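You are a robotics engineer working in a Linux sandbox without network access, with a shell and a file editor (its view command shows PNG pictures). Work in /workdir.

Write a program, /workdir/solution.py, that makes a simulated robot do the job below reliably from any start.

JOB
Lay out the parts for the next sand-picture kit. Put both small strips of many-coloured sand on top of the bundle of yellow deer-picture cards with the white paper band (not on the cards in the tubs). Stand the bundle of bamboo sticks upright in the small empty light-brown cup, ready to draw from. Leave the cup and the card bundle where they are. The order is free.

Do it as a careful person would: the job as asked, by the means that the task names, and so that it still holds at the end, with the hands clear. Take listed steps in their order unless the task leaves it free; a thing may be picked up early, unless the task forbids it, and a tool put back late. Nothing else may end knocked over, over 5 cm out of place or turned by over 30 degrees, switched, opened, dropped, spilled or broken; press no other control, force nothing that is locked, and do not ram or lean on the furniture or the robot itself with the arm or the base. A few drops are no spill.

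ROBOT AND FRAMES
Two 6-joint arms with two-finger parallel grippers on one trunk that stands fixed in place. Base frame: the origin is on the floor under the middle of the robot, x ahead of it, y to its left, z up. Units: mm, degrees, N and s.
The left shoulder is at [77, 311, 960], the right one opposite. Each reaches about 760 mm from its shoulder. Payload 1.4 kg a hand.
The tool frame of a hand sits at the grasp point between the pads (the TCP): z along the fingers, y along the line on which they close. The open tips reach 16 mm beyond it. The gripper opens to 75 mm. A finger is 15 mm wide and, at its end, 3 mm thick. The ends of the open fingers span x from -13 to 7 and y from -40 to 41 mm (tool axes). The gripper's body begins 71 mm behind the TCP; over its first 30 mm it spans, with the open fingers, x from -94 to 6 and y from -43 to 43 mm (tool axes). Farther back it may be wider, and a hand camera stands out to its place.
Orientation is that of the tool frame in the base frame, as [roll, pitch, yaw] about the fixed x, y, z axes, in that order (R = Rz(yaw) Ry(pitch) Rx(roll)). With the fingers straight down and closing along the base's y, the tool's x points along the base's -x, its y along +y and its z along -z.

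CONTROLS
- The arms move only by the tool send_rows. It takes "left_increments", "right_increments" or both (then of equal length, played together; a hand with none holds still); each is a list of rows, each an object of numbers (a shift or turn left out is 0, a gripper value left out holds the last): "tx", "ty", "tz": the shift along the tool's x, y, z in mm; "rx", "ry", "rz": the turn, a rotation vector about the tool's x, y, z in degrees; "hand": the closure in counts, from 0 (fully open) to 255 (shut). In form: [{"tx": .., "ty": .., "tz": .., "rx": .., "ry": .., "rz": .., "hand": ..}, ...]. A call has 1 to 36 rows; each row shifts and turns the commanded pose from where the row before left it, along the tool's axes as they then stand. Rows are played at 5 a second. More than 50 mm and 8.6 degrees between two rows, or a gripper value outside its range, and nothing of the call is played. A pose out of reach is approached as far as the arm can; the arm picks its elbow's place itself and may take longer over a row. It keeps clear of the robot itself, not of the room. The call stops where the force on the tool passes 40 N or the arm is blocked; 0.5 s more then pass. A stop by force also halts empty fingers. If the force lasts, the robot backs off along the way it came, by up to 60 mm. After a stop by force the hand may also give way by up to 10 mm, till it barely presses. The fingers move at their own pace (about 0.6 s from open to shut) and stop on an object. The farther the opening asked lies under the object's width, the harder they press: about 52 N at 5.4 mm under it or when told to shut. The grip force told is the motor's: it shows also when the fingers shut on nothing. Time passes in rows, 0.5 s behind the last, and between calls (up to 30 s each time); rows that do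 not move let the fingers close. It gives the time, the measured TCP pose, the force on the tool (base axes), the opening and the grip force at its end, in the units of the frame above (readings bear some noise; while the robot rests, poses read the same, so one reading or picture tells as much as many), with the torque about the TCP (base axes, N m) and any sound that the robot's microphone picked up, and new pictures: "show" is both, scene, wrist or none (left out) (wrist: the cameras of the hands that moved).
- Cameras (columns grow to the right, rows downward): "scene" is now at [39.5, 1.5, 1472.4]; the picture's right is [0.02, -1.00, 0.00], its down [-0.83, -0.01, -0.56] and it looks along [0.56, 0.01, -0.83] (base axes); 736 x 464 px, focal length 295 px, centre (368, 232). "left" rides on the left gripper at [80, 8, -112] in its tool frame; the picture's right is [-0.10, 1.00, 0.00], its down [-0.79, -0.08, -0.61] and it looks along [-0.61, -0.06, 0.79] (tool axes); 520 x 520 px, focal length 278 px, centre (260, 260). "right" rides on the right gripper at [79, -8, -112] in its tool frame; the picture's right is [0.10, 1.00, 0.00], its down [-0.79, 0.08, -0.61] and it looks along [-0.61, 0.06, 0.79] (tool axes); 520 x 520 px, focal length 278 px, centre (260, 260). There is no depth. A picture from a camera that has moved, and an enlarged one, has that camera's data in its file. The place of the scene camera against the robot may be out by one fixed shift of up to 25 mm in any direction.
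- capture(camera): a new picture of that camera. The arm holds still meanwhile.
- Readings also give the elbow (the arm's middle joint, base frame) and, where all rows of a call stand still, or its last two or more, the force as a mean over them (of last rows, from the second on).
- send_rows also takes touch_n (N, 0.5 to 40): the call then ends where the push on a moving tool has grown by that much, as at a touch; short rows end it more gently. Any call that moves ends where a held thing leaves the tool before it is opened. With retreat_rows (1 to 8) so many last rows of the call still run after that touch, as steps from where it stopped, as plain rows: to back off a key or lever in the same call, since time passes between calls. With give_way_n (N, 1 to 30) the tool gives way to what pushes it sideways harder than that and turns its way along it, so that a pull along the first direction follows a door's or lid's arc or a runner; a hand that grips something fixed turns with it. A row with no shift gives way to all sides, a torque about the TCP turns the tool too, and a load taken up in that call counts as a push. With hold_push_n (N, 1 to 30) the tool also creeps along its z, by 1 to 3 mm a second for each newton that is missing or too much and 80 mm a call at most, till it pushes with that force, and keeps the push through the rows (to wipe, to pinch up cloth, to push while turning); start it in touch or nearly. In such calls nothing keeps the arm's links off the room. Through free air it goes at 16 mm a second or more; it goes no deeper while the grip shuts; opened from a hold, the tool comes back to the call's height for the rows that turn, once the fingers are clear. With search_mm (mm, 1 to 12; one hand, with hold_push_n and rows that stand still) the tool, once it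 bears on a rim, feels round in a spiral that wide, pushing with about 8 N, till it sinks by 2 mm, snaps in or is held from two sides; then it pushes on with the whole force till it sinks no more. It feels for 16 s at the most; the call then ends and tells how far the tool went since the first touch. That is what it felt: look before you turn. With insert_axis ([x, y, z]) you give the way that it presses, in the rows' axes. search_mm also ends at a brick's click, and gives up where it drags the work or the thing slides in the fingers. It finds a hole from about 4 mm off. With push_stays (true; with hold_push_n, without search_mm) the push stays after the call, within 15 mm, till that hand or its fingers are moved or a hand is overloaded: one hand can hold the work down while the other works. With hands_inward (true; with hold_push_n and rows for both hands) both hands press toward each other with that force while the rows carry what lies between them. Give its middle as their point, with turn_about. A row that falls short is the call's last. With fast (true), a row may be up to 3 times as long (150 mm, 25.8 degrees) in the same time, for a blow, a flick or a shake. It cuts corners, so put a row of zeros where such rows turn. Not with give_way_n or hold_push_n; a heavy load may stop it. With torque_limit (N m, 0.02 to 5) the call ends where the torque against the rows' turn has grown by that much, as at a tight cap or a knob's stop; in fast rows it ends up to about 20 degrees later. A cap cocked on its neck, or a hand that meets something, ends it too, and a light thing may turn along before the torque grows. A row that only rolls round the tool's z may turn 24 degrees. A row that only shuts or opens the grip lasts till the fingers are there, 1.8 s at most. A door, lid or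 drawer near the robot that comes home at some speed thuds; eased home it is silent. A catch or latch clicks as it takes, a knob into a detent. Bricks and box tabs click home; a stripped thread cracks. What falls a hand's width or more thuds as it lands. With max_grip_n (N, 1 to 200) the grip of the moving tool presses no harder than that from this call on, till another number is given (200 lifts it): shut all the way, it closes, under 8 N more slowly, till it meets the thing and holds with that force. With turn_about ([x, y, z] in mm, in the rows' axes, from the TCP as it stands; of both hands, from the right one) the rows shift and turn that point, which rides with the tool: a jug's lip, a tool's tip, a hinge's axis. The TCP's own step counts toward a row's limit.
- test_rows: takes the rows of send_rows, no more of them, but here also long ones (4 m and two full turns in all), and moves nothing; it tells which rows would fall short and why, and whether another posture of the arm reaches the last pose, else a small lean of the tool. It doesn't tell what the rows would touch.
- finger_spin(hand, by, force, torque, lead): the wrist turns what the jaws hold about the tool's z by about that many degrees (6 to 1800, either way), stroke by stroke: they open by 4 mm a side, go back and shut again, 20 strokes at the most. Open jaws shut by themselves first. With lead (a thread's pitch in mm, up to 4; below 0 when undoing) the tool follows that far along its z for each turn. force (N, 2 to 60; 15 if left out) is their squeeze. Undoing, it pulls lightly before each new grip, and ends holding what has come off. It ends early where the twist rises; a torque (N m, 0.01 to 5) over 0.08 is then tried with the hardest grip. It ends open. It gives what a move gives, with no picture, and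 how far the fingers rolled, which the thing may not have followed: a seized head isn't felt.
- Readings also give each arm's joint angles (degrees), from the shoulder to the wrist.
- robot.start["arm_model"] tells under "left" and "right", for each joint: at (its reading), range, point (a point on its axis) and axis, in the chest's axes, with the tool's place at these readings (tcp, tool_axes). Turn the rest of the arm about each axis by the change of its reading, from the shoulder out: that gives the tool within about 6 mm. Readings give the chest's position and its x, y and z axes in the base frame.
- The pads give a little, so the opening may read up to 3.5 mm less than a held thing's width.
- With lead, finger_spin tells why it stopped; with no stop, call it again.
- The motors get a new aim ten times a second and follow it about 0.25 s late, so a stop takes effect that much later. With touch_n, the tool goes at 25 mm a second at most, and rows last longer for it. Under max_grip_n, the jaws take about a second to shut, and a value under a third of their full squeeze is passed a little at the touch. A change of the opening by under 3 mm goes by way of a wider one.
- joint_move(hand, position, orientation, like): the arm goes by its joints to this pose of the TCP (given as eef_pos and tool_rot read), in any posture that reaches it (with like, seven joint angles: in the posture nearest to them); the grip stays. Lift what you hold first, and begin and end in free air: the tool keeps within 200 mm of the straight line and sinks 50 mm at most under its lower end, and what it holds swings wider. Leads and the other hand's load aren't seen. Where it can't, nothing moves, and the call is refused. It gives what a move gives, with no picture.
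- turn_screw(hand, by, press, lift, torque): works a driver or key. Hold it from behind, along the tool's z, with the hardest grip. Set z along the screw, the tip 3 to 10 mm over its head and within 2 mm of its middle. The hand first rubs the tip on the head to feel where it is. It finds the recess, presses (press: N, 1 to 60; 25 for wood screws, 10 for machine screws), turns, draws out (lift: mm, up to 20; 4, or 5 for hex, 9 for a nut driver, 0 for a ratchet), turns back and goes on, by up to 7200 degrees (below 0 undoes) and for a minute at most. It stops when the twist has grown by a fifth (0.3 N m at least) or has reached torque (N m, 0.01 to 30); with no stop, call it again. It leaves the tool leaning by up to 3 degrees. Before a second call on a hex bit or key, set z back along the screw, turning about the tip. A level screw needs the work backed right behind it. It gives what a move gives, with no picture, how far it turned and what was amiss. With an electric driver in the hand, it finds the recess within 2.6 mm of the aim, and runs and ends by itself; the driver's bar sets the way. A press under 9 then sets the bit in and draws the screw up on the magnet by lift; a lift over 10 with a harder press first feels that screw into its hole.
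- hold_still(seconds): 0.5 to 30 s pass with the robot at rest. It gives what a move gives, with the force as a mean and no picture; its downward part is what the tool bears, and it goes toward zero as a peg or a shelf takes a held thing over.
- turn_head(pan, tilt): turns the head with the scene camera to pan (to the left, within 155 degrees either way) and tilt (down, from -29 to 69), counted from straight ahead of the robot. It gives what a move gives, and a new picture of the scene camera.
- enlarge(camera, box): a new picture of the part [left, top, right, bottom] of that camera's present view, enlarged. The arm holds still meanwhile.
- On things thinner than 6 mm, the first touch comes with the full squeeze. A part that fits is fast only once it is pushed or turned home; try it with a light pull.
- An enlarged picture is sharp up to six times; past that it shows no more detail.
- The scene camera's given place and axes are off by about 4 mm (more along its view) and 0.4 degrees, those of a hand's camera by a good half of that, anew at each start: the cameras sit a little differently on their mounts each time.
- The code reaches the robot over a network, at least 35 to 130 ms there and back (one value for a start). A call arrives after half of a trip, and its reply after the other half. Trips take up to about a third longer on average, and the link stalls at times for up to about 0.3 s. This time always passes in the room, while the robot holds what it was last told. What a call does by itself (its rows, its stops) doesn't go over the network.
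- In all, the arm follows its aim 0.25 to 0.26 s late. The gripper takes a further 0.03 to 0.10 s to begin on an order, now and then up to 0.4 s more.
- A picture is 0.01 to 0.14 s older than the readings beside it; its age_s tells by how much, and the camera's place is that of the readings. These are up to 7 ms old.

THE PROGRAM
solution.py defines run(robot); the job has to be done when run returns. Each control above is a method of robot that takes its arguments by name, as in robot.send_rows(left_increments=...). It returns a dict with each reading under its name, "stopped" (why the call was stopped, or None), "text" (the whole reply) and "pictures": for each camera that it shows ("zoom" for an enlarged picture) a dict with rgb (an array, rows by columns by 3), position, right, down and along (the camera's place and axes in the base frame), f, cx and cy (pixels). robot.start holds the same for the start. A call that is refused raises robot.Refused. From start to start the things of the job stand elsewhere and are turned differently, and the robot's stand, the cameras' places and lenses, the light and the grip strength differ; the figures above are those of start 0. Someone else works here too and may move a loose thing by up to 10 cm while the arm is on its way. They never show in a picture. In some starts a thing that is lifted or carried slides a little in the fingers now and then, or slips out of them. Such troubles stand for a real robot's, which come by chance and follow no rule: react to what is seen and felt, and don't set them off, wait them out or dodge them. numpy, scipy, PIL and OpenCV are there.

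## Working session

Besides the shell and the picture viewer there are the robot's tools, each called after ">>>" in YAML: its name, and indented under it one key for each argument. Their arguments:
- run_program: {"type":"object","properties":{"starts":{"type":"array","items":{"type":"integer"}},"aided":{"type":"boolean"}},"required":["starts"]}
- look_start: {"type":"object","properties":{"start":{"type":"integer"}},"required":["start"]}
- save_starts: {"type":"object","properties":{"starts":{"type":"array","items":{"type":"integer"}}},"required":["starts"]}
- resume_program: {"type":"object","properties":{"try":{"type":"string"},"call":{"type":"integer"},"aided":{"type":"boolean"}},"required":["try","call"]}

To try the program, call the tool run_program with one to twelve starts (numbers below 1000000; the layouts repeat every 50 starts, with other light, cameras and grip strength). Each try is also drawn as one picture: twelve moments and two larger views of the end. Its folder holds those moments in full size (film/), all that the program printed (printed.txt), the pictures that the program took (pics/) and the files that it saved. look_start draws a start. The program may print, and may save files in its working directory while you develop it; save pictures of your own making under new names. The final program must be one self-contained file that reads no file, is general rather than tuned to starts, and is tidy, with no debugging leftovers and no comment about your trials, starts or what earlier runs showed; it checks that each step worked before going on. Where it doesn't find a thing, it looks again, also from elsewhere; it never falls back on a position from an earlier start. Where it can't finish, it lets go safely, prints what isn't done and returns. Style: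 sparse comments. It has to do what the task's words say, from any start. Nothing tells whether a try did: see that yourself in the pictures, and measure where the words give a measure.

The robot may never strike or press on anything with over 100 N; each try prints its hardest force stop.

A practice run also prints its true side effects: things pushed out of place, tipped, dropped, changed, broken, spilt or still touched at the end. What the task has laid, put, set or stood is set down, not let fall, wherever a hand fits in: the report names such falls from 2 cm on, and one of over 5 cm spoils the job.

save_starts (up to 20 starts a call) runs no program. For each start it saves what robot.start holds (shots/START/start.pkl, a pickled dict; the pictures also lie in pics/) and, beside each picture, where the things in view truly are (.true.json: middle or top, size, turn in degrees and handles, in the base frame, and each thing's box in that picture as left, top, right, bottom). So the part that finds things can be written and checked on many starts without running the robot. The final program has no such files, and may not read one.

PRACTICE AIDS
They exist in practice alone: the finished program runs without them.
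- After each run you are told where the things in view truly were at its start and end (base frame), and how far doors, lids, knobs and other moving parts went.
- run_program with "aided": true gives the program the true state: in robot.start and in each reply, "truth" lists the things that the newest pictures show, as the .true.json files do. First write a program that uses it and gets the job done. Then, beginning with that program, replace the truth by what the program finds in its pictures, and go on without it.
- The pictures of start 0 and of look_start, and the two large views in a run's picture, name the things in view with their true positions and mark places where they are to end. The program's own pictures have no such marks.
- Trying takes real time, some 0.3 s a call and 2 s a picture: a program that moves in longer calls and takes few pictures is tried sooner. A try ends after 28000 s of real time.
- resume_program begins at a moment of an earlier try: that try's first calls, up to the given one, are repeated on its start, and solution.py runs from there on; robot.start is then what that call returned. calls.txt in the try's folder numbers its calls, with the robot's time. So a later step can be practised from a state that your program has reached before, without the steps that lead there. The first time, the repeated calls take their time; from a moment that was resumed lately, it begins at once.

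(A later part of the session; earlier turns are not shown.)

```bash
cd /workdir; cat tbl.py; python3 tbl.py; ls runs; cat e4.py; ls runs/007_start2 runs/007_start2/pics
```

```text
import json,glob,pickle,sys
for s in range(50):
    try: st=pickle.load(open(f'shots/{s}/start.pkl','rb'))
    except: continue
    seen={}
    for c in ['scene','left','right']:
        for t in json.load(open(f'shots/{s}/pics/000_{c}.true.json'))['things']:
            if 'centre' in t:
                k=(t['name'],tuple(t['centre']))
                seen.setdefault(k,[t,''])
                if 'box' in t: seen[k][1]+=c[0]
    print(s,st['left_eef_pos'],st['right_eef_pos'],st['chest position'],st['head pan, tilt'],st['pictures']['scene']['position'],st['pictures']['scene']['f'],st['pictures']['left']['f'])
    for k in sorted(seen):
        t,c=seen[k]
        print('    ',t['name'],t['centre'],{a:b for a,b in t.items() if a not in ('name','centre','box')},c)
0 [260.6, 467.4, 978.2] [304.8, -143.6, 983.7] [-0.0, 0.0, 960.0] [1.0, 56.2] [  39.5    1.5 1472.4] 294.9 277.5
     card bundle [438.0, 96.0, 770.0] {'size': [118.0, 77.0, 20.0], 'yaw': -102.0, 'tilt': 0, 'foot_top_z': [760.0, 780.0]} slr
     sand strip [612.0, 49.0, 763.0] {'size': [54.0, 23.0, 6.0], 'yaw': -66.0, 'tilt': 0, 'foot_top_z': [760.0, 766.0]} sl
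     sand strip [635.0, 292.0, 763.0] {'size': [54.0, 23.0, 6.0], 'yaw': -120.0, 'tilt': 0, 'foot_top_z': [760.0, 766.0]} sr
     stick bundle [409.0, -224.0, 792.0] {'size': [31.0, 31.0, 64.0], 'yaw': 177.0, 'tilt': 0, 'foot_top_z': [760.0, 824.0]} sr
     stick cup [535.0, -171.0, 784.0] {'size': [45.0, 44.0, 48.0], 'yaw': -93.0, 'tilt': 0, 'foot_top_z': [760.0, 808.0]} r
1 [252.7, 299.9, 1027.9] [270.3, 42.8, 982.0] [-0.1, 0.1, 960.0] [30.5, 54.5] [  29.6   44.5 1474.8] 311.4 277.5
     card bundle [201.0, 279.0, 770.0] {'size': [118.0, 77.0, 20.0], 'yaw': 17.0, 'tilt': 0, 'foot_top_z': [760.0, 780.0]} slr
     sand strip [291.0, 474.0, 763.0] {'size': [54.0, 23.0, 6.0], 'yaw': 8.0, 'tilt': 0, 'foot_top_z': [760.0, 766.0]} sl
     sand strip [343.0, 374.0, 763.0] {'size': [54.0, 23.0, 6.0], 'yaw': 36.0, 'tilt': 0, 'foot_top_z': [760.0, 766.0]} slr
     stick bundle [363.0, 35.0, 792.0] {'size': [31.0, 31.0, 64.0], 'yaw': 89.0, 'tilt': 0, 'foot_top_z': [760.0, 824.0]} slr
     stick cup [442.0, 162.0, 784.0] {'size': [45.0, 44.0, 48.0], 'yaw': 27.0, 'tilt': 0, 'foot_top_z': [760.0, 808.0]} slr
2 [294.0, 411.0, 976.5] [327.2, -220.5, 980.5] [0.2, -0.0, 960.0] [-24.4, 50.6] [  38.8  -38.5 1481.1] 316.3 277.5
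     card bundle [443.0, -87.0, 770.0] {'size': [118.0, 77.0, 20.0], 'yaw': 12.0, 'tilt': 0, 'foot_top_z': [760.0, 780.0]} slr
     green mat [548.0, 436.0, 761.0] {'corners': [[623.0, 285.0, 761.0], [614.0, 585.0, 761.0], [473.0, 585.0, 761.0], [482.0, 284.0, 761.0]], 'top_z': 769.0} slr
     sand strip [467.0, 140.0, 763.0] {'size': [54.0, 23.0, 6.0], 'yaw': 112.0, 'tilt': 0, 'foot_top_z': [760.0, 766.0]} slr
     sand strip [568.0, -22.0, 763.0] {'size': [54.0, 23.0, 6.0], 'yaw': 55.0, 'tilt': 0, 'foot_top_z': [760.0, 766.0]} sl
     small usb plug [396.0, 727.0, 763.0] {'size': [27.0, 11.0, 6.0], 'yaw': -30.0, 'tilt': 0, 'foot_top_z': [760.0, 766.0]} l
     stick bundle [389.0, -360.0, 792.0] {'size': [31.0, 31.0, 64.0], 'yaw': 161.0, 'tilt': 0, 'foot_top_z': [760.0, 824.0]} sr
     stick cup [347.0, -202.0, 784.0] {'size': [45.0, 44.0, 48.0], 'yaw': -162.0, 'tilt': 0, 'foot_top_z': [760.0, 808.0]} sr
3 [266.3, 459.3, 979.3] [299.6, -144.9, 980.1] [-0.1, -0.1, 960.0] [-12.9, 56.3] [  37.1  -19.  1472.1] 378.1 277.5
     card bundle [419.0, 42.0, 770.0] {'size': [118.0, 77.0, 20.0], 'yaw': 78.0, 'tilt': 0, 'foot_top_z': [760.0, 780.0]} slr
     green mat [648.0, 436.0, 761.0] {'corners': [[723.0, 285.0, 761.0], [714.0, 585.0, 761.0], [573.0, 585.0, 761.0], [582.0, 284.0, 761.0]], 'top_z': 769.0} slr
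     sand strip [489.0, 190.0, 763.0] {'size': [54.0, 23.0, 6.0], 'yaw': -90.0, 'tilt': 0, 'foot_top_z': [760.0, 766.0]} slr
     sand strip [598.0, 109.0, 763.0] {'size': [54.0, 23.0, 6.0], 'yaw': 13.0, 'tilt': 0, 'foot_top_z': [760.0, 766.0]} sl
     small usb plug [496.0, 727.0, 763.0] {'size': [27.0, 11.0, 6.0], 'yaw': -30.0, 'tilt': 0, 'foot_top_z': [760.0, 766.0]} l
     stick bundle [445.0, -250.0, 792.0] {'size': [31.0, 31.0, 64.0], 'yaw': 174.0, 'tilt': 0, 'foot_top_z': [760.0, 824.0]} s
     stick cup [485.0, -140.0, 784.0] {'size': [45.0, 44.0, 48.0], 'yaw': -175.0, 'tilt': 0, 'foot_top_z': [760.0, 808.0]} sr
     top stock drawer [540.0, -170.0, 614.0] {'handles': [[290.0, -170.0, 628.0]], 'moves': 'slides', 'axis': [-1.0, 0.0, 0.0], 'now': 0.0, 'shut_open': [0.0, 475.0]} sr
4 [265.8, 454.7, 977.3] [294.2, -157.1, 980.2] [-0.0, -0.1, 960.1] [6.4, 60.2] [  32.8    8.9 1466.5] 366.7 277.5
     card bundle [313.0, 40.0, 770.0] {'size': [118.0, 77.0, 20.0], 'yaw': -132.0, 'tilt': 0, 'foot_top_z': [760.0, 780.0]} slr
     green mat [548.0, 536.0, 761.0] {'corners': [[623.0, 385.0, 761.0], [614.0, 685.0, 761.0], [473.0, 685.0, 761.0], [482.0, 384.0, 761.0]], 'top_z': 769.0} sl
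     sand strip [506.0, 349.0, 763.0] {'size': [54.0, 23.0, 6.0], 'yaw': 132.0, 'tilt': 0, 'foot_top_z': [760.0, 766.0]} sl
     sand strip [628.0, -29.0, 763.0] {'size': [54.0, 23.0, 6.0], 'yaw': 118.0, 'tilt': 0, 'foot_top_z': [760.0, 766.0]} slr
     stick bundle [458.0, -287.0, 792.0] {'size': [31.0, 31.0, 64.0], 'yaw': 160.0, 'tilt': 0, 'foot_top_z': [760.0, 824.0]} r
     stick cup [378.0, -144.0, 784.0] {'size': [45.0, 44.0, 48.0], 'yaw': 97.0, 'tilt': 0, 'foot_top_z': [760.0, 808.0]} sr
5 [311.4, 328.6, 1020.0] [271.7, 5.8, 980.8] [0.0, 0.0, 960.0] [35.4, 56.7] [  23.    49.1 1471.6] 339.1 277.5
     card bundle [161.0, 431.0, 770.0] {'size': [118.0, 77.0, 20.0], 'yaw': -21.0, 'tilt': 0, 'foot_top_z': [760.0, 780.0]} sl
     sand strip [223.0, 544.0, 763.0] {'size': [54.0, 23.0, 6.0], 'yaw': 25.0, 'tilt': 0, 'foot_top_z': [760.0, 766.0]} l
     sand strip [320.0, 424.0, 763.0] {'size': [54.0, 23.0, 6.0], 'yaw': 76.0, 'tilt': 0, 'foot_top_z': [760.0, 766.0]} sl
     stick bundle [469.0, -26.0, 792.0] {'size': [31.0, 31.0, 64.0], 'yaw': 75.0, 'tilt': 0, 'foot_top_z': [760.0, 824.0]} lr
     stick cup [260.0, 206.0, 784.0] {'size': [45.0, 44.0, 48.0], 'yaw': -170.0, 'tilt': 0, 'foot_top_z': [760.0, 808.0]} slr
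     top stock drawer [467.0, 226.0, 614.0] {'handles': [[290.0, 49.0, 628.0]], 'moves': 'slides', 'axis': [-0.71, -0.71, 0.0], 'now': 0.0, 'shut_open': [0.0, 475.0]} sr
6 [269.2, 456.4, 979.3] [304.4, -134.1, 980.5] [0.1, -0.0, 960.0] [-5.2, 66.1] [  23.6   -6.3 1458.9] 322.4 277.5
     card bundle [374.0, 63.0, 770.0] {'size': [118.0, 77.0, 20.0], 'yaw': -100.0, 'tilt': 0, 'foot_top_z': [760.0, 780.0]} slr
     green mat [548.0, 436.0, 761.0] {'corners': [[623.0, 285.0, 761.0], [614.0, 585.0, 761.0], [473.0, 585.0, 761.0], [482.0, 284.0, 761.0]], 'top_z': 769.0} slr
     sand strip [534.0, 130.0, 763.0] {'size': [54.0, 23.0, 6.0], 'yaw': 41.0, 'tilt': 0, 'foot_top_z': [760.0, 766.0]} slr
     sand strip [634.0, 51.0, 763.0] {'size': [54.0, 23.0, 6.0], 'yaw': 21.0, 'tilt': 0, 'foot_top_z': [760.0, 766.0]} sl
     small usb plug [396.0, 727.0, 763.0] {'size': [27.0, 11.0, 6.0], 'yaw': -30.0, 'tilt': 0, 'foot_top_z': [760.0, 766.0]} l
     stick bundle [362.0, -209.0, 792.0] {'size': [31.0, 31.0, 64.0], 'yaw': 149.0, 'tilt': 0, 'foot_top_z': [760.0, 824.0]} sr
     stick cup [362.0, -112.0, 784.0] {'size': [45.0, 44.0, 48.0], 'yaw': 108.0, 'tilt': 0, 'foot_top_z': [760.0, 808.0]} sr
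7 [320.0, 99.3, 980.7] [295.5, -153.6, 980.1] [0.2, -0.1, 960.1] [-24.3, 53.6] [  35.2  -36.6 1476.3] 315.5 277.5
     card bundle [410.0, 42.0, 770.0] {'size': [118.0, 77.0, 20.0], 'yaw': 159.0, 'tilt': 0, 'foot_top_z': [760.0, 780.0]} slr
     sand strip [519.0, -7.0, 763.0] {'size': [54.0, 23.0, 6.0], 'yaw': -1.0, 'tilt': 0, 'foot_top_z': [760.0, 766.0]} sl
     sand strip [669.0, 97.0, 763.0] {'size': [54.0, 23.0, 6.0], 'yaw': 150.0, 'tilt': 0, 'foot_top_z': [760.0, 766.0]} sl
     stick bundle [441.0, -228.0, 792.0] {'size': [31.0, 31.0, 64.0], 'yaw': 65.0, 'tilt': 0, 'foot_top_z': [760.0, 824.0]} slr
     stick cup [499.0, -122.0, 784.0] {'size': [45.0, 44.0, 48.0], 'yaw': 19.0, 'tilt': 0, 'foot_top_z': [760.0, 808.0]} slr
     top stock drawer [490.0, -170.0, 614.0] {'handles': [[240.0, -170.0, 628.0]], 'moves': 'slides', 'axis': [-1.0, 0.0, 0.0], 'now': 0.0, 'shut_open': [0.0, 475.0]} slr
8 [290.2, 421.9, 977.3] [338.0, -249.7, 1005.6] [0.1, 0.1, 960.0] [-17.3, 64.0] [  24.1  -21.8 1461.4] 344.9 277.5
     card bundle [333.0, 93.0, 770.0] {'size': [118.0, 77.0, 20.0], 'yaw': -113.0, 'tilt': 0, 'foot_top_z': [760.0, 780.0]} slr
     green mat [548.0, 436.0, 761.0] {'corners': [[623.0, 285.0, 761.0], [614.0, 585.0, 761.0], [473.0, 585.0, 761.0], [482.0, 284.0, 761.0]], 'top_z': 769.0} slr
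     sand strip [481.0, -93.0, 763.0] {'size': [54.0, 23.0, 6.0], 'yaw': -143.0, 'tilt': 0, 'foot_top_z': [760.0, 766.0]} sr
     sand strip [567.0, 135.0, 763.0] {'size': [54.0, 23.0, 6.0], 'yaw': -54.0, 'tilt': 0, 'foot_top_z': [760.0, 766.0]} slr
     small usb plug [396.0, 727.0, 763.0] {'size': [27.0, 11.0, 6.0], 'yaw': -30.0, 'tilt': 0, 'foot_top_z': [760.0, 766.0]} l
     stick bundle [331.0, -376.0, 792.0] {'size': [31.0, 31.0, 64.0], 'yaw': 167.0, 'tilt': 0, 'foot_top_z': [760.0, 824.0]} sr
     stick cup [307.0, -156.0, 784.0] {'size': [45.0, 44.0, 48.0], 'yaw': 11.0, 'tilt': 0, 'foot_top_z': [760.0, 808.0]} sr
9 [261.7, 73.0, 979.9] [300.0, -144.8, 980.4] [-0.2, 0.1, 960.2] [-16.0, 67.5] [  19.   -18.6 1457.2] 352.0 277.5
     card bundle [277.0, 24.0, 770.0] {'size': [118.0, 77.0, 20.0], 'yaw': -88.0, 'tilt': 0, 'foot_top_z': [760.0, 780.0]} slr
     sand strip [460.0, 211.0, 763.0] {'size': [54.0, 23.0, 6.0], 'yaw': 177.0, 'tilt': 0, 'foot_top_z': [760.0, 766.0]} lr
     sand strip [469.0, -50.0, 763.0] {'size': [54.0, 23.0, 6.0], 'yaw': 47.0, 'tilt': 0, 'foot_top_z': [760.0, 766.0]} slr
     stick bundle [366.0, -277.0, 792.0] {'size': [31.0, 31.0, 64.0], 'yaw': -92.0, 'tilt': 0, 'foot_top_z': [760.0, 824.0]} slr
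     stick cup [339.0, -121.0, 784.0] {'size': [45.0, 44.0, 48.0], 'yaw': -96.0, 'tilt': 0, 'foot_top_z': [760.0, 808.0]} slr
     top stock drawer [440.0, -170.0, 614.0] {'handles': [[190.0, -170.0, 628.0]], 'moves': 'slides', 'axis': [-1.0, 0.0, 0.0], 'now': 0.0, 'shut_open': [0.0, 475.0]} l
10 [263.2, 464.3, 979.5] [307.9, -130.9, 980.8] [0.0, 0.0, 959.8] [7.8, 62.7] [  28.9   10.2 1463.2] 295.4 277.5
     card bundle [392.0, 94.0, 770.0] {'size': [118.0, 77.0, 20.0], 'yaw': 140.0, 'tilt': 0, 'foot_top_z': [760.0, 780.0]} slr
     green mat [548.0, 436.0, 761.0] {'corners': [[623.0, 285.0, 761.0], [614.0, 585.0, 761.0], [473.0, 585.0, 761.0], [482.0, 284.0, 761.0]], 'top_z': 769.0} slr
     sand strip [525.0, 253.0, 763.0] {'size': [54.0, 23.0, 6.0], 'yaw': -102.0, 'tilt': 0, 'foot_top_z': [760.0, 766.0]} sr
     sand strip [620.0, -49.0, 763.0] {'size': [54.0, 23.0, 6.0], 'yaw': 10.0, 'tilt': 0, 'foot_top_z': [760.0, 766.0]} slr
     small usb plug [396.0, 727.0, 763.0] {'size': [27.0, 11.0, 6.0], 'yaw': -30.0, 'tilt': 0, 'foot_top_z': [760.0, 766.0]} l
     stick bundle [334.0, -199.0, 792.0] {'size': [31.0, 31.0, 64.0], 'yaw': -171.0, 'tilt': 0, 'foot_top_z': [760.0, 824.0]} sr
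     stick cup [346.0, -93.0, 784.0] {'size': [45.0, 44.0, 48.0], 'yaw': -109.0, 'tilt': 0, 'foot_top_z': [760.0, 808.0]} sr
11 [324.4, 223.6, 980.3] [265.9, -62.3, 980.0] [0.0, 0.1, 959.9] [-6.8, 68.8] [  19.    -7.8 1455.7] 282.6 277.5
     card bundle [376.0, 141.0, 770.0] {'size': [118.0, 77.0, 20.0], 'yaw': 65.0, 'tilt': 0, 'foot_top_z': [760.0, 780.0]} slr
     sand strip [431.0, 290.0, 763.0] {'size': [54.0, 23.0, 6.0], 'yaw': -90.0, 'tilt': 0, 'foot_top_z': [760.0, 766.0]} slr
     sand strip [461.0, 140.0, 763.0] {'size': [54.0, 23.0, 6.0], 'yaw': -90.0, 'tilt': 0, 'foot_top_z': [760.0, 766.0]} slr
     stick bundle [385.0, -267.0, 792.0] {'size': [31.0, 31.0, 64.0], 'yaw': -51.0, 'tilt': 0, 'foot_top_z': [760.0, 824.0]} sr
     stick cup [476.0, -9.0, 784.0] {'size': [45.0, 44.0, 48.0], 'yaw': -96.0, 'tilt': 0, 'foot_top_z': [760.0, 808.0]} lr
12 [303.4, 136.5, 980.8] [308.5, -128.5, 980.1] [-0.1, -0.1, 960.0] [0.5, 68.8] [1.9400e+01 5.0000e-01 1.4558e+03] 296.0 277.5
     card bundle [255.0, 133.0, 770.0] {'size': [118.0, 77.0, 20.0], 'yaw': 103.0, 'tilt': 0, 'foot_top_z': [760.0, 780.0]} slr
     green mat [548.0, 436.0, 761.0] {'corners': [[623.0, 285.0, 761.0], [614.0, 585.0, 761.0], [473.0, 585.0, 761.0], [482.0, 284.0, 761.0]], 'top_z': 769.0} slr
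     sand strip [332.0, 190.0, 763.0] {'size': [54.0, 23.0, 6.0], 'yaw': -90.0, 'tilt': 0, 'foot_top_z': [760.0, 766.0]} slr
     sand strip [482.0, 79.0, 763.0] {'size': [54.0, 23.0, 6.0], 'yaw': -92.0, 'tilt': 0, 'foot_top_z': [760.0, 766.0]} slr
     stick bundle [394.0, -224.0, 792.0] {'size': [31.0, 31.0, 64.0], 'yaw': 152.0, 'tilt': 0, 'foot_top_z': [760.0, 824.0]} sr
     stick cup [348.0, -118.0, 784.0] {'size': [45.0, 44.0, 48.0], 'yaw': 40.0, 'tilt': 0, 'foot_top_z': [760.0, 808.0]} slr
13 [276.9, 440.9, 1001.8] [333.0, -210.8, 980.3] [-0.2, 0.0, 960.1] [-21.9, 66.2] [  18.7  -26.  1458.7] 288.3 277.5
     card bundle [270.0, 93.0, 770.0] {'size': [118.0, 77.0, 20.0], 'yaw': 51.0, 'tilt': 0, 'foot_top_z': [760.0, 780.0]} slr
     green mat [548.0, 436.0, 761.0] {'corners': [[623.0, 285.0, 761.0], [614.0, 585.0, 761.0], [473.0, 585.0, 761.0], [482.0, 284.0, 761.0]], 'top_z': 769.0} slr
     sand strip [475.0, 118.0, 763.0] {'size': [54.0, 23.0, 6.0], 'yaw': -39.0, 'tilt': 0, 'foot_top_z': [760.0, 766.0]} slr
     sand strip [566.0, -70.0, 763.0] {'size': [54.0, 23.0, 6.0], 'yaw': 111.0, 'tilt': 0, 'foot_top_z': [760.0, 766.0]} sr
     small usb plug [396.0, 727.0, 763.0] {'size': [27.0, 11.0, 6.0], 'yaw': -30.0, 'tilt': 0, 'foot_top_z': [760.0, 766.0]} sl
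     stick bundle [447.0, -206.0, 792.0] {'size': [31.0, 31.0, 64.0], 'yaw': -42.0, 'tilt': 0, 'foot_top_z': [760.0, 824.0]} sr
     stick cup [364.0, -147.0, 784.0] {'size': [45.0, 44.0, 48.0], 'yaw': -96.0, 'tilt': 0, 'foot_top_z': [760.0, 808.0]} sr
14 [289.0, 421.2, 978.6] [337.4, -204.1, 980.8] [0.1, -0.0, 960.0] [1.4, 57.8] [  37.     2.  1469.9] 304.5 277.5
     card bundle [389.0, -31.0, 770.0] {'size': [118.0, 77.0, 20.0], 'yaw': -116.0, 'tilt': 0, 'foot_top_z': [760.0, 780.0]} sr
     green mat [598.0, 436.0, 761.0] {'corners': [[673.0, 285.0, 761.0], [664.0, 585.0, 761.0], [523.0, 585.0, 761.0], [532.0, 284.0, 761.0]], 'top_z': 769.0} slr
     sand strip [641.0, 153.0, 763.0] {'size': [54.0, 23.0, 6.0], 'yaw': 154.0, 'tilt': 0, 'foot_top_z': [760.0, 766.0]} sr
     sand strip [647.0, 61.0, 763.0] {'size': [54.0, 23.0, 6.0], 'yaw': -74.0, 'tilt': 0, 'foot_top_z': [760.0, 766.0]} s
     small usb plug [446.0, 727.0, 763.0] {'size': [27.0, 11.0, 6.0], 'yaw': -30.0, 'tilt': 0, 'foot_top_z': [760.0, 766.0]} l
     stick bundle [423.0, -409.0, 792.0] {'size': [31.0, 31.0, 64.0], 'yaw': 71.0, 'tilt': 0, 'foot_top_z': [760.0, 824.0]} r
     stick cup [459.0, -266.0, 784.0] {'size': [45.0, 44.0, 48.0], 'yaw': 160.0, 'tilt': 0, 'foot_top_z': [760.0, 808.0]} sr
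     top stock drawer [490.0, -170.0, 614.0] {'handles': [[240.0, -170.0, 628.0]], 'moves': 'slides', 'axis': [-1.0, 0.0, 0.0], 'now': 0.0, 'shut_open': [0.0, 475.0]} s
< truncated lines 127-133 >
...top_z': [760.0, 824.0]} sr
     stick cup [420.0, -284.0, 784.0] {'size': [45.0, 44.0, 48.0], 'yaw': -53.0, 'tilt': 0, 'foot_top_z': [760.0, 808.0]} sr
16 [254.5, 474.8, 1021.2] [308.9, -136.9, 984.0] [-0.1, -0.2, 960.1] [-13.2, 68.5] [  18.1  -15.  1456. ] 290.1 277.5
     card bundle [442.0, 194.0, 770.0] {'size': [118.0, 77.0, 20.0], 'yaw': 11.0, 'tilt': 0, 'foot_top_z': [760.0, 780.0]} slr
     sand strip [563.0, 243.0, 763.0] {'size': [54.0, 23.0, 6.0], 'yaw': 106.0, 'tilt': 0, 'foot_top_z': [760.0, 766.0]} sr
     sand strip [597.0, 62.0, 763.0] {'size': [54.0, 23.0, 6.0], 'yaw': -93.0, 'tilt': 0, 'foot_top_z': [760.0, 766.0]} sl
     stick bundle [422.0, -244.0, 792.0] {'size': [31.0, 31.0, 64.0], 'yaw': 26.0, 'tilt': 0, 'foot_top_z': [760.0, 824.0]} sr
     stick cup [492.0, -123.0, 784.0] {'size': [45.0, 44.0, 48.0], 'yaw': 107.0, 'tilt': 0, 'foot_top_z': [760.0, 808.0]} sr
     top stock drawer [540.0, -70.0, 614.0] {'handles': [[290.0, -70.0, 628.0]], 'moves': 'slides', 'axis': [-1.0, 0.0, 0.0], 'now': 0.0, 'shut_open': [0.0, 475.0]} slr
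17 [253.9, 469.2, 1008.3] [315.3, -110.9, 980.6] [0.0, 0.0, 960.1] [-13.2, 61.3] [  29.7  -17.8 1465. ] 352.9 277.5
     card bundle [399.0, 257.0, 770.0] {'size': [118.0, 77.0, 20.0], 'yaw': 174.0, 'tilt': 0, 'foot_top_z': [760.0, 780.0]} slr
     sand strip [625.0, 285.0, 763.0] {'size': [54.0, 23.0, 6.0], 'yaw': 75.0, 'tilt': 0, 'foot_top_z': [760.0, 766.0]} slr
     sand strip [674.0, 2.0, 763.0] {'size': [54.0, 23.0, 6.0], 'yaw': -35.0, 'tilt': 0, 'foot_top_z': [760.0, 766.0]} sr
     stick bundle [451.0, -321.0, 792.0] {'size': [31.0, 31.0, 64.0], 'yaw': 30.0, 'tilt': 0, 'foot_top_z': [760.0, 824.0]} sr
     stick cup [509.0, -111.0, 784.0] {'size': [45.0, 44.0, 48.0], 'yaw': -170.0, 'tilt': 0, 'foot_top_z': [760.0, 808.0]} r
18 [315.7, 102.9, 981.3] [328.6, -218.4, 980.0] [0.0, -0.2, 959.8] [-5.3, 54.5] [  41.4   -8.1 1474.9] 363.1 277.5
     card bundle [390.0, 90.0, 770.0] {'size': [118.0, 77.0, 20.0], 'yaw': 107.0, 'tilt': 0, 'foot_top_z': [760.0, 780.0]} slr
     sand strip [504.0, 37.0, 763.0] {'size': [54.0, 23.0, 6.0], 'yaw': 5.0, 'tilt': 0, 'foot_top_z': [760.0, 766.0]} slr
     sand strip [548.0, -107.0, 763.0] {'size': [54.0, 23.0, 6.0], 'yaw': 18.0, 'tilt': 0, 'foot_top_z': [760.0, 766.0]} slr
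     stick bundle [392.0, -257.0, 792.0] {'size': [31.0, 31.0, 64.0], 'yaw': 45.0, 'tilt': 0, 'foot_top_z': [760.0, 824.0]} slr
     stick cup [419.0, -157.0, 784.0] {'size': [45.0, 44.0, 48.0], 'yaw': -76.0, 'tilt': 0, 'foot_top_z': [760.0, 808.0]} slr
19 [288.7, 423.0, 976.6] [281.5, -178.4, 1026.3] [0.0, 0.1, 960.1] [-9.3, 68.8] [  18.6  -10.5 1455.7] 282.3 277.5
     card bundle [333.0, 125.0, 770.0] {'size': [118.0, 77.0, 20.0], 'yaw': 93.0, 'tilt': 0, 'foot_top_z': [760.0, 780.0]} slr
     green mat [598.0, 386.0, 761.0] {'corners': [[673.0, 235.0, 761.0], [664.0, 535.0, 761.0], [523.0, 535.0, 761.0], [532.0, 234.0, 761.0]], 'top_z': 769.0} slr
     sand strip [505.0, 72.0, 763.0] {'size': [54.0, 23.0, 6.0], 'yaw': 22.0, 'tilt': 0, 'foot_top_z': [760.0, 766.0]} slr
     sand strip [551.0, -57.0, 763.0] {'size': [54.0, 23.0, 6.0], 'yaw': 91.0, 'tilt': 0, 'foot_top_z': [760.0, 766.0]} slr
     small usb plug [446.0, 677.0, 763.0] {'size': [27.0, 11.0, 6.0], 'yaw': -30.0, 'tilt': 0, 'foot_top_z': [760.0, 766.0]} l
     stick bundle [422.0, -391.0, 792.0] {'size': [31.0, 31.0, 64.0], 'yaw': 169.0, 'tilt': 0, 'foot_top_z': [760.0, 824.0]} sr
     stick cup [465.0, -173.0, 784.0] {'size': [45.0, 44.0, 48.0], 'yaw': 132.0, 'tilt': 0, 'foot_top_z': [760.0, 808.0]} sr
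20 [303.8, 394.8, 978.3] [312.9, -239.5, 980.4] [0.0, -0.1, 960.1] [-10.7, 65.7] [  23.4  -13.1 1459.4] 277.3 277.5
     card bundle [344.0, -80.0, 770.0] {'size': [118.0, 77.0, 20.0], 'yaw': 104.0, 'tilt': 0, 'foot_top_z': [760.0, 780.0]} sr
     green mat [598.0, 436.0, 761.0] {'corners': [[673.0, 285.0, 761.0], [664.0, 585.0, 761.0], [523.0, 585.0, 761.0], [532.0, 284.0, 761.0]], 'top_z': 769.0} slr
     sand strip [515.0, -178.0, 763.0] {'size': [54.0, 23.0, 6.0], 'yaw': -23.0, 'tilt': 0, 'foot_top_z': [760.0, 766.0]} sr
     sand strip [684.0, 34.0, 763.0] {'size': [54.0, 23.0, 6.0], 'yaw': 149.0, 'tilt': 0, 'foot_top_z': [760.0, 766.0]} s
     small usb plug [446.0, 727.0, 763.0] {'size': [27.0, 11.0, 6.0], 'yaw': -30.0, 'tilt': 0, 'foot_top_z': [760.0, 766.0]} sl
     stick bundle [482.0, -323.0, 792.0] {'size': [31.0, 31.0, 64.0], 'yaw': 148.0, 'tilt': 0, 'foot_top_z': [760.0, 824.0]} sr
     stick cup [443.0, -246.0, 784.0] {'size': [45.0, 44.0, 48.0], 'yaw': 67.0, 'tilt': 0, 'foot_top_z': [760.0, 808.0]} sr
     top stock drawer [490.0, -170.0, 614.0] {'handles': [[240.0, -170.0, 628.0]], 'moves': 'slides', 'axis': [-1.0, 0.0, 0.0], 'now': 0.0, 'shut_open': [0.0, 475.0]} sr
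21 [302.6, 387.9, 979.0] [330.7, -336.4, 980.5] [0.0, -0.1, 960.0] [-18.8, 52.4] [  39.9  -29.3 1478.1] 321.5 277.5
     card bundle [394.0, -103.0, 770.0] {'size': [118.0, 77.0, 20.0], 'yaw': 154.0, 'tilt': 0, 'foot_top_z': [760.0, 780.0]} sr
     green mat [548.0, 436.0, 761.0] {'corners': [[623.0, 285.0, 761.0], [614.0, 585.0, 761.0], [473.0, 585.0, 761.0], [482.0, 284.0, 761.0]], 'top_z': 769.0} sl
     olive towel [645.0, -550.0, 781.0] {'corners': [[715.0, -465.0, 782.0], [594.0, -417.0, 763.0], [606.0, -646.0, 763.0], [724.0, -621.0, 780.0]], 'top_z': 828.0} sr
     sand strip [549.0, 60.0, 763.0] {'size': [54.0, 23.0, 6.0], 'yaw': 168.0, 'tilt': 0, 'foot_top_z': [760.0, 766.0]} slr
     sand strip [642.0, -141.0, 763.0] {'size': [54.0, 23.0, 6.0], 'yaw': 41.0, 'tilt': 0, 'foot_top_z': [760.0, 766.0]} sl
     stick bundle [377.0, -362.0, 792.0] {'size': [31.0, 31.0, 64.0], 'yaw': -19.0, 'tilt': 0, 'foot_top_z': [760.0, 824.0]} sr
     stick cup [440.0, -283.0, 784.0] {'size': [45.0, 44.0, 48.0], 'yaw': -62.0, 'tilt': 0, 'foot_top_z': [760.0, 808.0]} sr
22 [295.8, 408.3, 979.2] [329.1, -216.2, 980.3] [-0.0, -0.0, 959.7] [-6.1, 58.5] [  35.6   -8.7 1469. ] 312.5 277.5
     card bundle [381.0, -60.0, 770.0] {'size': [118.0, 77.0, 20.0], 'yaw': -96.0, 'tilt': 0, 'foot_top_z': [760.0, 780.0]} sr
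     green mat [548.0, 436.0, 761.0] {'corners': [[623.0, 285.0, 761.0], [614.0, 585.0, 761.0], [473.0, 585.0, 761.0], [482.0, 284.0, 761.0]], 'top_z': 769.0} slr
     sand strip [622.0, 98.0, 763.0] {'size': [54.0, 23.0, 6.0], 'yaw': 120.0, 'tilt': 0, 'foot_top_z': [760.0, 766.0]} sr
     sand strip [654.0, 6.0, 763.0] {'size': [54.0, 23.0, 6.0], 'yaw': -89.0, 'tilt': 0, 'foot_top_z': [760.0, 766.0]} sl
     small usb plug [396.0, 727.0, 763.0] {'size': [27.0, 11.0, 6.0], 'yaw': -30.0, 'tilt': 0, 'foot_top_z': [760.0, 766.0]} sl
     stick bundle [357.0, -450.0, 792.0] {'size': [31.0, 31.0, 64.0], 'yaw': 94.0, 'tilt': 0, 'foot_top_z': [760.0, 824.0]} sr
     stick cup [389.0, -203.0, 784.0] {'size': [45.0, 44.0, 48.0], 'yaw': 164.0, 'tilt': 0, 'foot_top_z': [760.0, 808.0]} sr
23 [267.8, 452.9, 978.7] [252.9, -104.7, 1024.0] [-0.1, 0.1, 960.0] [-16.4, 49.6] [  44.5  -26.7 1482.8] 281.3 277.5
     card bundle [452.0, 43.0, 770.0] {'size': [118.0, 77.0, 20.0], 'yaw': -28.0, 'tilt': 0, 'foot_top_z': [760.0, 780.0]} slr
     green mat [598.0, 386.0, 761.0] {'corners': [[673.0, 235.0, 761.0], [664.0, 535.0, 761.0], [523.0, 535.0, 761.0], [532.0, 234.0, 761.0]], 'top_z': 769.0} slr
     sand strip [581.0, 75.0, 763.0] {'size': [54.0, 23.0, 6.0], 'yaw': 39.0, 'tilt': 0, 'foot_top_z': [760.0, 766.0]} sr
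     sand strip [667.0, 157.0, 763.0] {'size': [54.0, 23.0, 6.0], 'yaw': 73.0, 'tilt': 0, 'foot_top_z': [760.0, 766.0]} s
     small usb plug [446.0, 677.0, 763.0] {'size': [27.0, 11.0, 6.0], 'yaw': -30.0, 'tilt': 0, 'foot_top_z': [760.0, 766.0]} sl
     stick bundle [489.0, -174.0, 792.0] {'size': [31.0, 31.0, 64.0], 'yaw': -138.0, 'tilt': 0, 'foot_top_z': [760.0, 824.0]} r
     stick cup [384.0, -203.0, 784.0] {'size': [45.0, 44.0, 48.0], 'yaw': -60.0, 'tilt': 0, 'foot_top_z': [760.0, 808.0]} r
24 [310.9, 117.8, 980.8] [303.3, -146.5, 983.7] [-0.2, 0.1, 959.9] [-3.1, 62.4] [  29.9   -4.1 1463.5] 304.1 277.5
     card bundle [274.0, 69.0, 770.0] {'size': [118.0, 77.0, 20.0], 'yaw': 13.0, 'tilt': 0, 'foot_top_z': [760.0, 780.0]} slr
     sand strip [338.0, 190.0, 763.0] {'size': [54.0, 23.0, 6.0], 'yaw': -90.0, 'tilt': 0, 'foot_top_z': [760.0, 766.0]} slr
     sand strip [462.0, 111.0, 763.0] {'size': [54.0, 23.0, 6.0], 'yaw': -22.0, 'tilt': 0, 'foot_top_z': [760.0, 766.0]} lr
     stick bundle [215.0, -228.0, 792.0] {'size': [31.0, 31.0, 64.0], 'yaw': -136.0, 'tilt': 0, 'foot_top_z': [760.0, 824.0]} sr
     stick cup [327.0, -148.0, 784.0] {'size': [45.0, 44.0, 48.0], 'yaw': -149.0, 'tilt': 0, 'foot_top_z': [760.0, 808.0]} slr
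25 [268.9, 458.0, 1003.7] [309.9, -121.7, 980.6] [0.0, -0.0, 959.8] [-14.4, 60.2] [  31.   -19.8 1466.6] 308.8 277.5
     card bundle [243.0, 124.0, 770.0] {'size': [118.0, 77.0, 20.0], 'yaw': -155.0, 'tilt': 0, 'foot_top_z': [760.0, 780.0]} slr
     green mat [548.0, 436.0, 761.0] {'corners': [[623.0, 285.0, 761.0], [614.0, 585.0, 761.0], [473.0, 585.0, 761.0], [482.0, 284.0, 761.0]], 'top_z': 769.0} slr
     sand strip [465.0, 104.0, 763.0] {'size': [54.0, 23.0, 6.0], 'yaw': -19.0, 'tilt': 0, 'foot_top_z': [760.0, 766.0]} slr
     sand strip [471.0, -16.0, 763.0] {'size': [54.0, 23.0, 6.0], 'yaw': 34.0, 'tilt': 0, 'foot_top_z': [760.0, 766.0]} slr
     small usb plug [396.0, 727.0, 763.0] {'size': [27.0, 11.0, 6.0], 'yaw': -30.0, 'tilt': 0, 'foot_top_z': [760.0, 766.0]} sl
     stick bundle [446.0, -185.0, 792.0] {'size': [31.0, 31.0, 64.0], 'yaw': -32.0, 'tilt': 0, 'foot_top_z': [760.0, 824.0]} sr
     stick cup [250.0, -89.0, 784.0] {'size': [45.0, 44.0, 48.0], 'yaw': 140.0, 'tilt': 0, 'foot_top_z': [760.0, 808.0]} sr
26 [258.3, 465.2, 977.5] [303.1, -139.6, 981.1] [-0.1, -0.1, 960.1] [-0.7, 49.8] [ 4.8100e+01 -1.2000e+00  1.4824e+03] 299.9 277.5
     card bundle [379.0, 33.0, 770.0] {'size': [118.0, 77.0, 20.0], 'yaw': -62.0, 'tilt': 0, 'foot_top_z': [760.0, 780.0]} slr
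     green mat [362.0, 413.0, 761.0] {'corners': [[522.0, 359.0, 761.0], [303.0, 565.0, 761.0], [203.0, 465.0, 761.0], [423.0, 259.0, 761.0]], 'top_z': 769.0} sl
     sand strip [454.0, 239.0, 763.0] {'size': [54.0, 23.0, 6.0], 'yaw': 29.0, 'tilt': 0, 'foot_top_z': [760.0, 766.0]} sr
     sand strip [607.0, 155.0, 763.0] {'size': [54.0, 23.0, 6.0], 'yaw': 83.0, 'tilt': 0, 'foot_top_z': [760.0, 766.0]} s
     stick bundle [539.0, -250.0, 792.0] {'size': [31.0, 31.0, 64.0], 'yaw': 145.0, 'tilt': 0, 'foot_top_z': [760.0, 824.0]} r
     stick cup [624.0, -140.0, 784.0] {'size': [45.0, 44.0, 48.0], 'yaw': 21.0, 'tilt': 0, 'foot_top_z': [760.0, 808.0]} slr
27 [243.0, 483.7, 979.2] [315.9, -105.6, 980.6] [0.1, 0.1, 960.1] [14.1, 53.9] [  40.    21.5 1475.8] 289.3 277.5
     card bundle [331.0, 176.0, 770.0] {'size': [118.0, 77.0, 20.0], 'yaw': 112.0, 'tilt': 0, 'foot_top_z': [760.0, 780.0]} slr
     sand strip [437.0, 290.0, 763.0] {'size': [54.0, 23.0, 6.0], 'yaw': -90.0, 'tilt': 0, 'foot_top_z': [760.0, 766.0]} sr
     sand strip [569.0, 100.0, 763.0] {'size': [54.0, 23.0, 6.0], 'yaw': -5.0, 'tilt': 0, 'foot_top_z': [760.0, 766.0]} sl
     stick bundle [409.0, -238.0, 792.0] {'size': [31.0, 31.0, 64.0], 'yaw': 21.0, 'tilt': 0, 'foot_top_z': [760.0, 824.0]} sr
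     stick cup [456.0, -87.0, 784.0] {'size': [45.0, 44.0, 48.0], 'yaw': 92.0, 'tilt': 0, 'foot_top_z': [760.0, 808.0]} sr
     top stock drawer [540.0, -70.0, 614.0] {'handles': [[290.0, -70.0, 628.0]], 'moves': 'slides', 'axis': [-1.0, 0.0, 0.0], 'now': 0.0, 'shut_open': [0.0, 475.0]} slr
28 [251.0, 477.0, 978.8] [312.9, -114.2, 980.7] [-0.1, -0.0, 960.0] [5.5, 66.6] [  22.8    6.7 1458.3] 284.0 277.5
     card bundle [253.0, 77.0, 770.0] {'size': [118.0, 77.0, 20.0], 'yaw': 128.0, 'tilt': 0, 'foot_top_z': [760.0, 780.0]} sr
     green mat [548.0, 436.0, 761.0] {'corners': [[623.0, 285.0, 761.0], [614.0, 585.0, 761.0], [473.0, 585.0, 761.0], [482.0, 284.0, 761.0]], 'top_z': 769.0} slr
     sand strip [510.0, 238.0, 763.0] {'size': [54.0, 23.0, 6.0], 'yaw': 26.0, 'tilt': 0, 'foot_top_z': [760.0, 766.0]} slr
     sand strip [517.0, 124.0, 763.0] {'size': [54.0, 23.0, 6.0], 'yaw': -114.0, 'tilt': 0, 'foot_top_z': [760.0, 766.0]} slr
     small usb plug [396.0, 727.0, 763.0] {'size': [27.0, 11.0, 6.0], 'yaw': -30.0, 'tilt': 0, 'foot_top_z': [760.0, 766.0]} sl
     stick bundle [420.0, -223.0, 792.0] {'size': [31.0, 31.0, 64.0], 'yaw': 3.0, 'tilt': 0, 'foot_top_z': [760.0, 824.0]} r
     stick cup [352.0, -69.0, 784.0] {'size': [45.0, 44.0, 48.0], 'yaw': -49.0, 'tilt': 0, 'foot_top_z': [760.0, 808.0]} sr
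29 [249.7, 473.2, 1023.1] [307.5, -128.2, 980.8] [0.0, 0.1, 959.9] [22.7, 67.6] [  16.2   26.1 1457.1] 340.9 277.5
     card bundle [288.0, 54.0, 770.0] {'size': [118.0, 77.0, 20.0], 'yaw': 85.0, 'tilt': 0, 'foot_top_z': [760.0, 780.0]} slr
     green mat [598.0, 486.0, 761.0] {'corners': [[673.0, 335.0, 761.0], [664.0, 635.0, 761.0], [523.0, 635.0, 761.0], [532.0, 334.0, 761.0]], 'top_z': 769.0} slr
     sand strip [521.0, 171.0, 763.0] {'size': [54.0, 23.0, 6.0], 'yaw': 12.0, 'tilt': 0, 'foot_top_z': [760.0, 766.0]} slr
     sand strip [585.0, 103.0, 763.0] {'size': [54.0, 23.0, 6.0], 'yaw': 59.0, 'tilt': 0, 'foot_top_z': [760.0, 766.0]} sl
     small usb plug [446.0, 777.0, 763.0] {'size': [27.0, 11.0, 6.0], 'yaw': -30.0, 'tilt': 0, 'foot_top_z': [760.0, 766.0]} sl
     stick bundle [448.0, -153.0, 792.0] {'size': [31.0, 31.0, 64.0], 'yaw': -79.0, 'tilt': 0, 'foot_top_z': [760.0, 824.0]} sr
     stick cup [481.0, -19.0, 784.0] {'size': [45.0, 44.0, 48.0], 'yaw': 100.0, 'tilt': 0, 'foot_top_z': [760.0, 808.0]} slr
     top stock drawer [490.0, -120.0, 614.0] {'handles': [[240.0, -120.0, 628.0]], 'moves': 'slides', 'axis': [-1.0, 0.0, 0.0], 'now': 0.0, 'shut_open': [0.0, 475.0]} sr
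003_start0
004_start0
005_start0
005_start3
006_start0
007_start1
007_start10
007_start11
007_start15
007_start17
007_start2
007_start20
007_start24
007_start26
007_start5
007_start7
007_start9
LOG=[]
def run(robot):
    rep=robot.start; LOG.append(('start',rep))
    rows={}
    for side,s in(('left',1),('right',-1)):
        q0=inverse(side,*reading(rep,side)); q1=np.array([95*s,-10,100,80,0,0.])
        rows[side+'_increments']=increments([forward(side,q0+(q1-q0)*t) for t in np.linspace(0,1,22)])
    rep=robot.send_rows(**rows); LOG.append(('park',rep))
    rep=robot.turn_head(pan=0,tilt=62); LOG.append(('head',rep))
    for y in(0,232):
        for x in(0,368):
            LOG.append(('zoom',robot.enlarge(camera='scene',box=[x,y,x+368,y+232])))
    pickle.dump(LOG,open('log.pkl','wb'))
runs/007_start2:
calls.txt
film
film.png
log.pkl
pics
printed.txt
solution.py

runs/007_start2/pics:
000_left.json
000_left.png
000_right.json
000_right.png
000_scene.json
000_scene.png
002_scene.json
002_scene.png
003_zoom.json
003_zoom.png
004_zoom.json
004_zoom.png
005_zoom.json
005_zoom.png
006_zoom.json
006_zoom.png
```

View /workdir/start0/pics/000_scene.png

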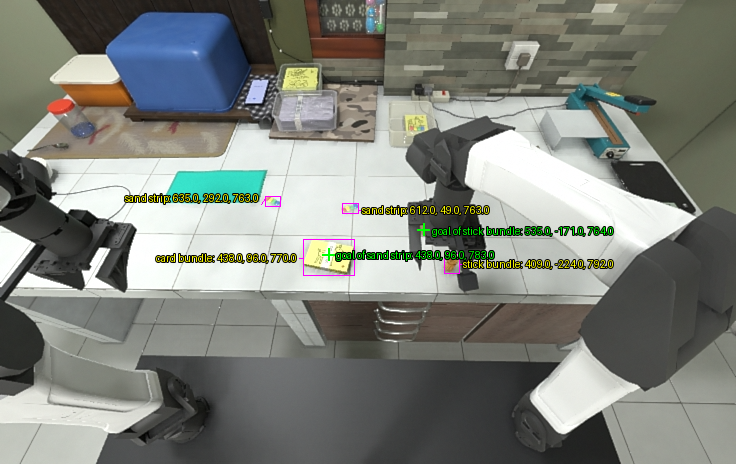

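```bash
cd /workdir; df -h . | tail -1; cat runs/007_start2/calls.txt; cat runs/005_start0/calls.txt | head -20; cat e3.py | head -60; ls runs/005_start0/pics | head -30
```

```text
/dev/vda        252G  1.8G   80G   3% /
1 4.8 s send_rows
2 6.2 s turn_head
3 6.2 s enlarge
4 6.3 s enlarge
5 6.4 s enlarge
6 6.5 s enlarge
1 2.6 s send_rows
2 5.0 s send_rows
3 6.8 s send_rows
4 7.9 s turn_head
5 8.0 s enlarge
6 8.2 s enlarge
7 8.3 s enlarge
8 8.5 s enlarge
9 8.6 s enlarge
10 11.7 s send_rows
11 12.5 s send_rows
12 13.6 s send_rows
13 14.4 s send_rows
14 15.4 s send_rows
15 16.3 s send_rows
16 16.4 s enlarge
17 17.8 s send_rows
18 18.9 s send_rows
19 19.7 s send_rows
20 20.5 s send_rows
def run(robot):
    b=Bot(robot)
    b.move('left',[150,520,1000],down(70),'parkL')
    rep=b.note(robot.turn_head(pan=0,tilt=56),'head'); cam=rep['pictures']['scene']
    def shot(tag):
        p,R=b.pose('right'); cx,cy=project(cam,p+R@[0,0,-70])
        b.note(robot.enlarge(camera='scene',box=[int(cx-110),int(cy-70),int(cx+110),int(cy+70)]),tag)
    P=np.array([430,20,1000.])
    y=P-cam['position']; y/=np.linalg.norm(y)
    z=np.array([0,1.,0]); z-=y*(z@y); z/=np.linalg.norm(z)
    P=P+z*70
    for tag,R in (('side',np.stack([np.cross(-y,z),-y,z],1)),('side2',np.stack([np.cross(y,z),y,z],1)),('front',np.stack([y,np.cross(z,y),z],1))):
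        try:
            rep=b.note(robot.joint_move(hand='right',position=P.tolist(),orientation=Rot.from_matrix(R).as_euler('xyz',degrees=True).tolist()),tag); print(tag,rep['text'][:200],rep['right_joint angles'],rep['right_eef_pos'])
            shot(tag)
        except robot.Refused as e: print(tag,e)
    b.note(robot.turn_head(pan=0,tilt=69),'head')
    b.move('left',[150,560,920],down(0),'pl',show='wrist')
    b.move('left',[280,470,880],down(-90),'pl',show='wrist')
    for tgt in ([130,470,800],[200,350,800],[600,300,900]):
        rows=b.rows('left',np.array(tgt,float),down(0))
        rep=robot.test_rows(left_increments=rows); print(rep.keys(),rep['text'])
    dump()
000_left.json
000_left.png
000_right.json
000_right.png
000_scene.json
000_scene.png
005_scene.json
005_scene.png
006_zoom.json
006_zoom.png
007_zoom.json
007_zoom.png
008_zoom.json
008_zoom.png
009_zoom.json
009_zoom.png
010_zoom.json
010_zoom.png
012_right.json
012_right.png
015_right.json
015_right.png
017_right.json
017_right.png
018_zoom.json
018_zoom.png
022_right.json
022_right.png
024_right.json
024_right.png
```

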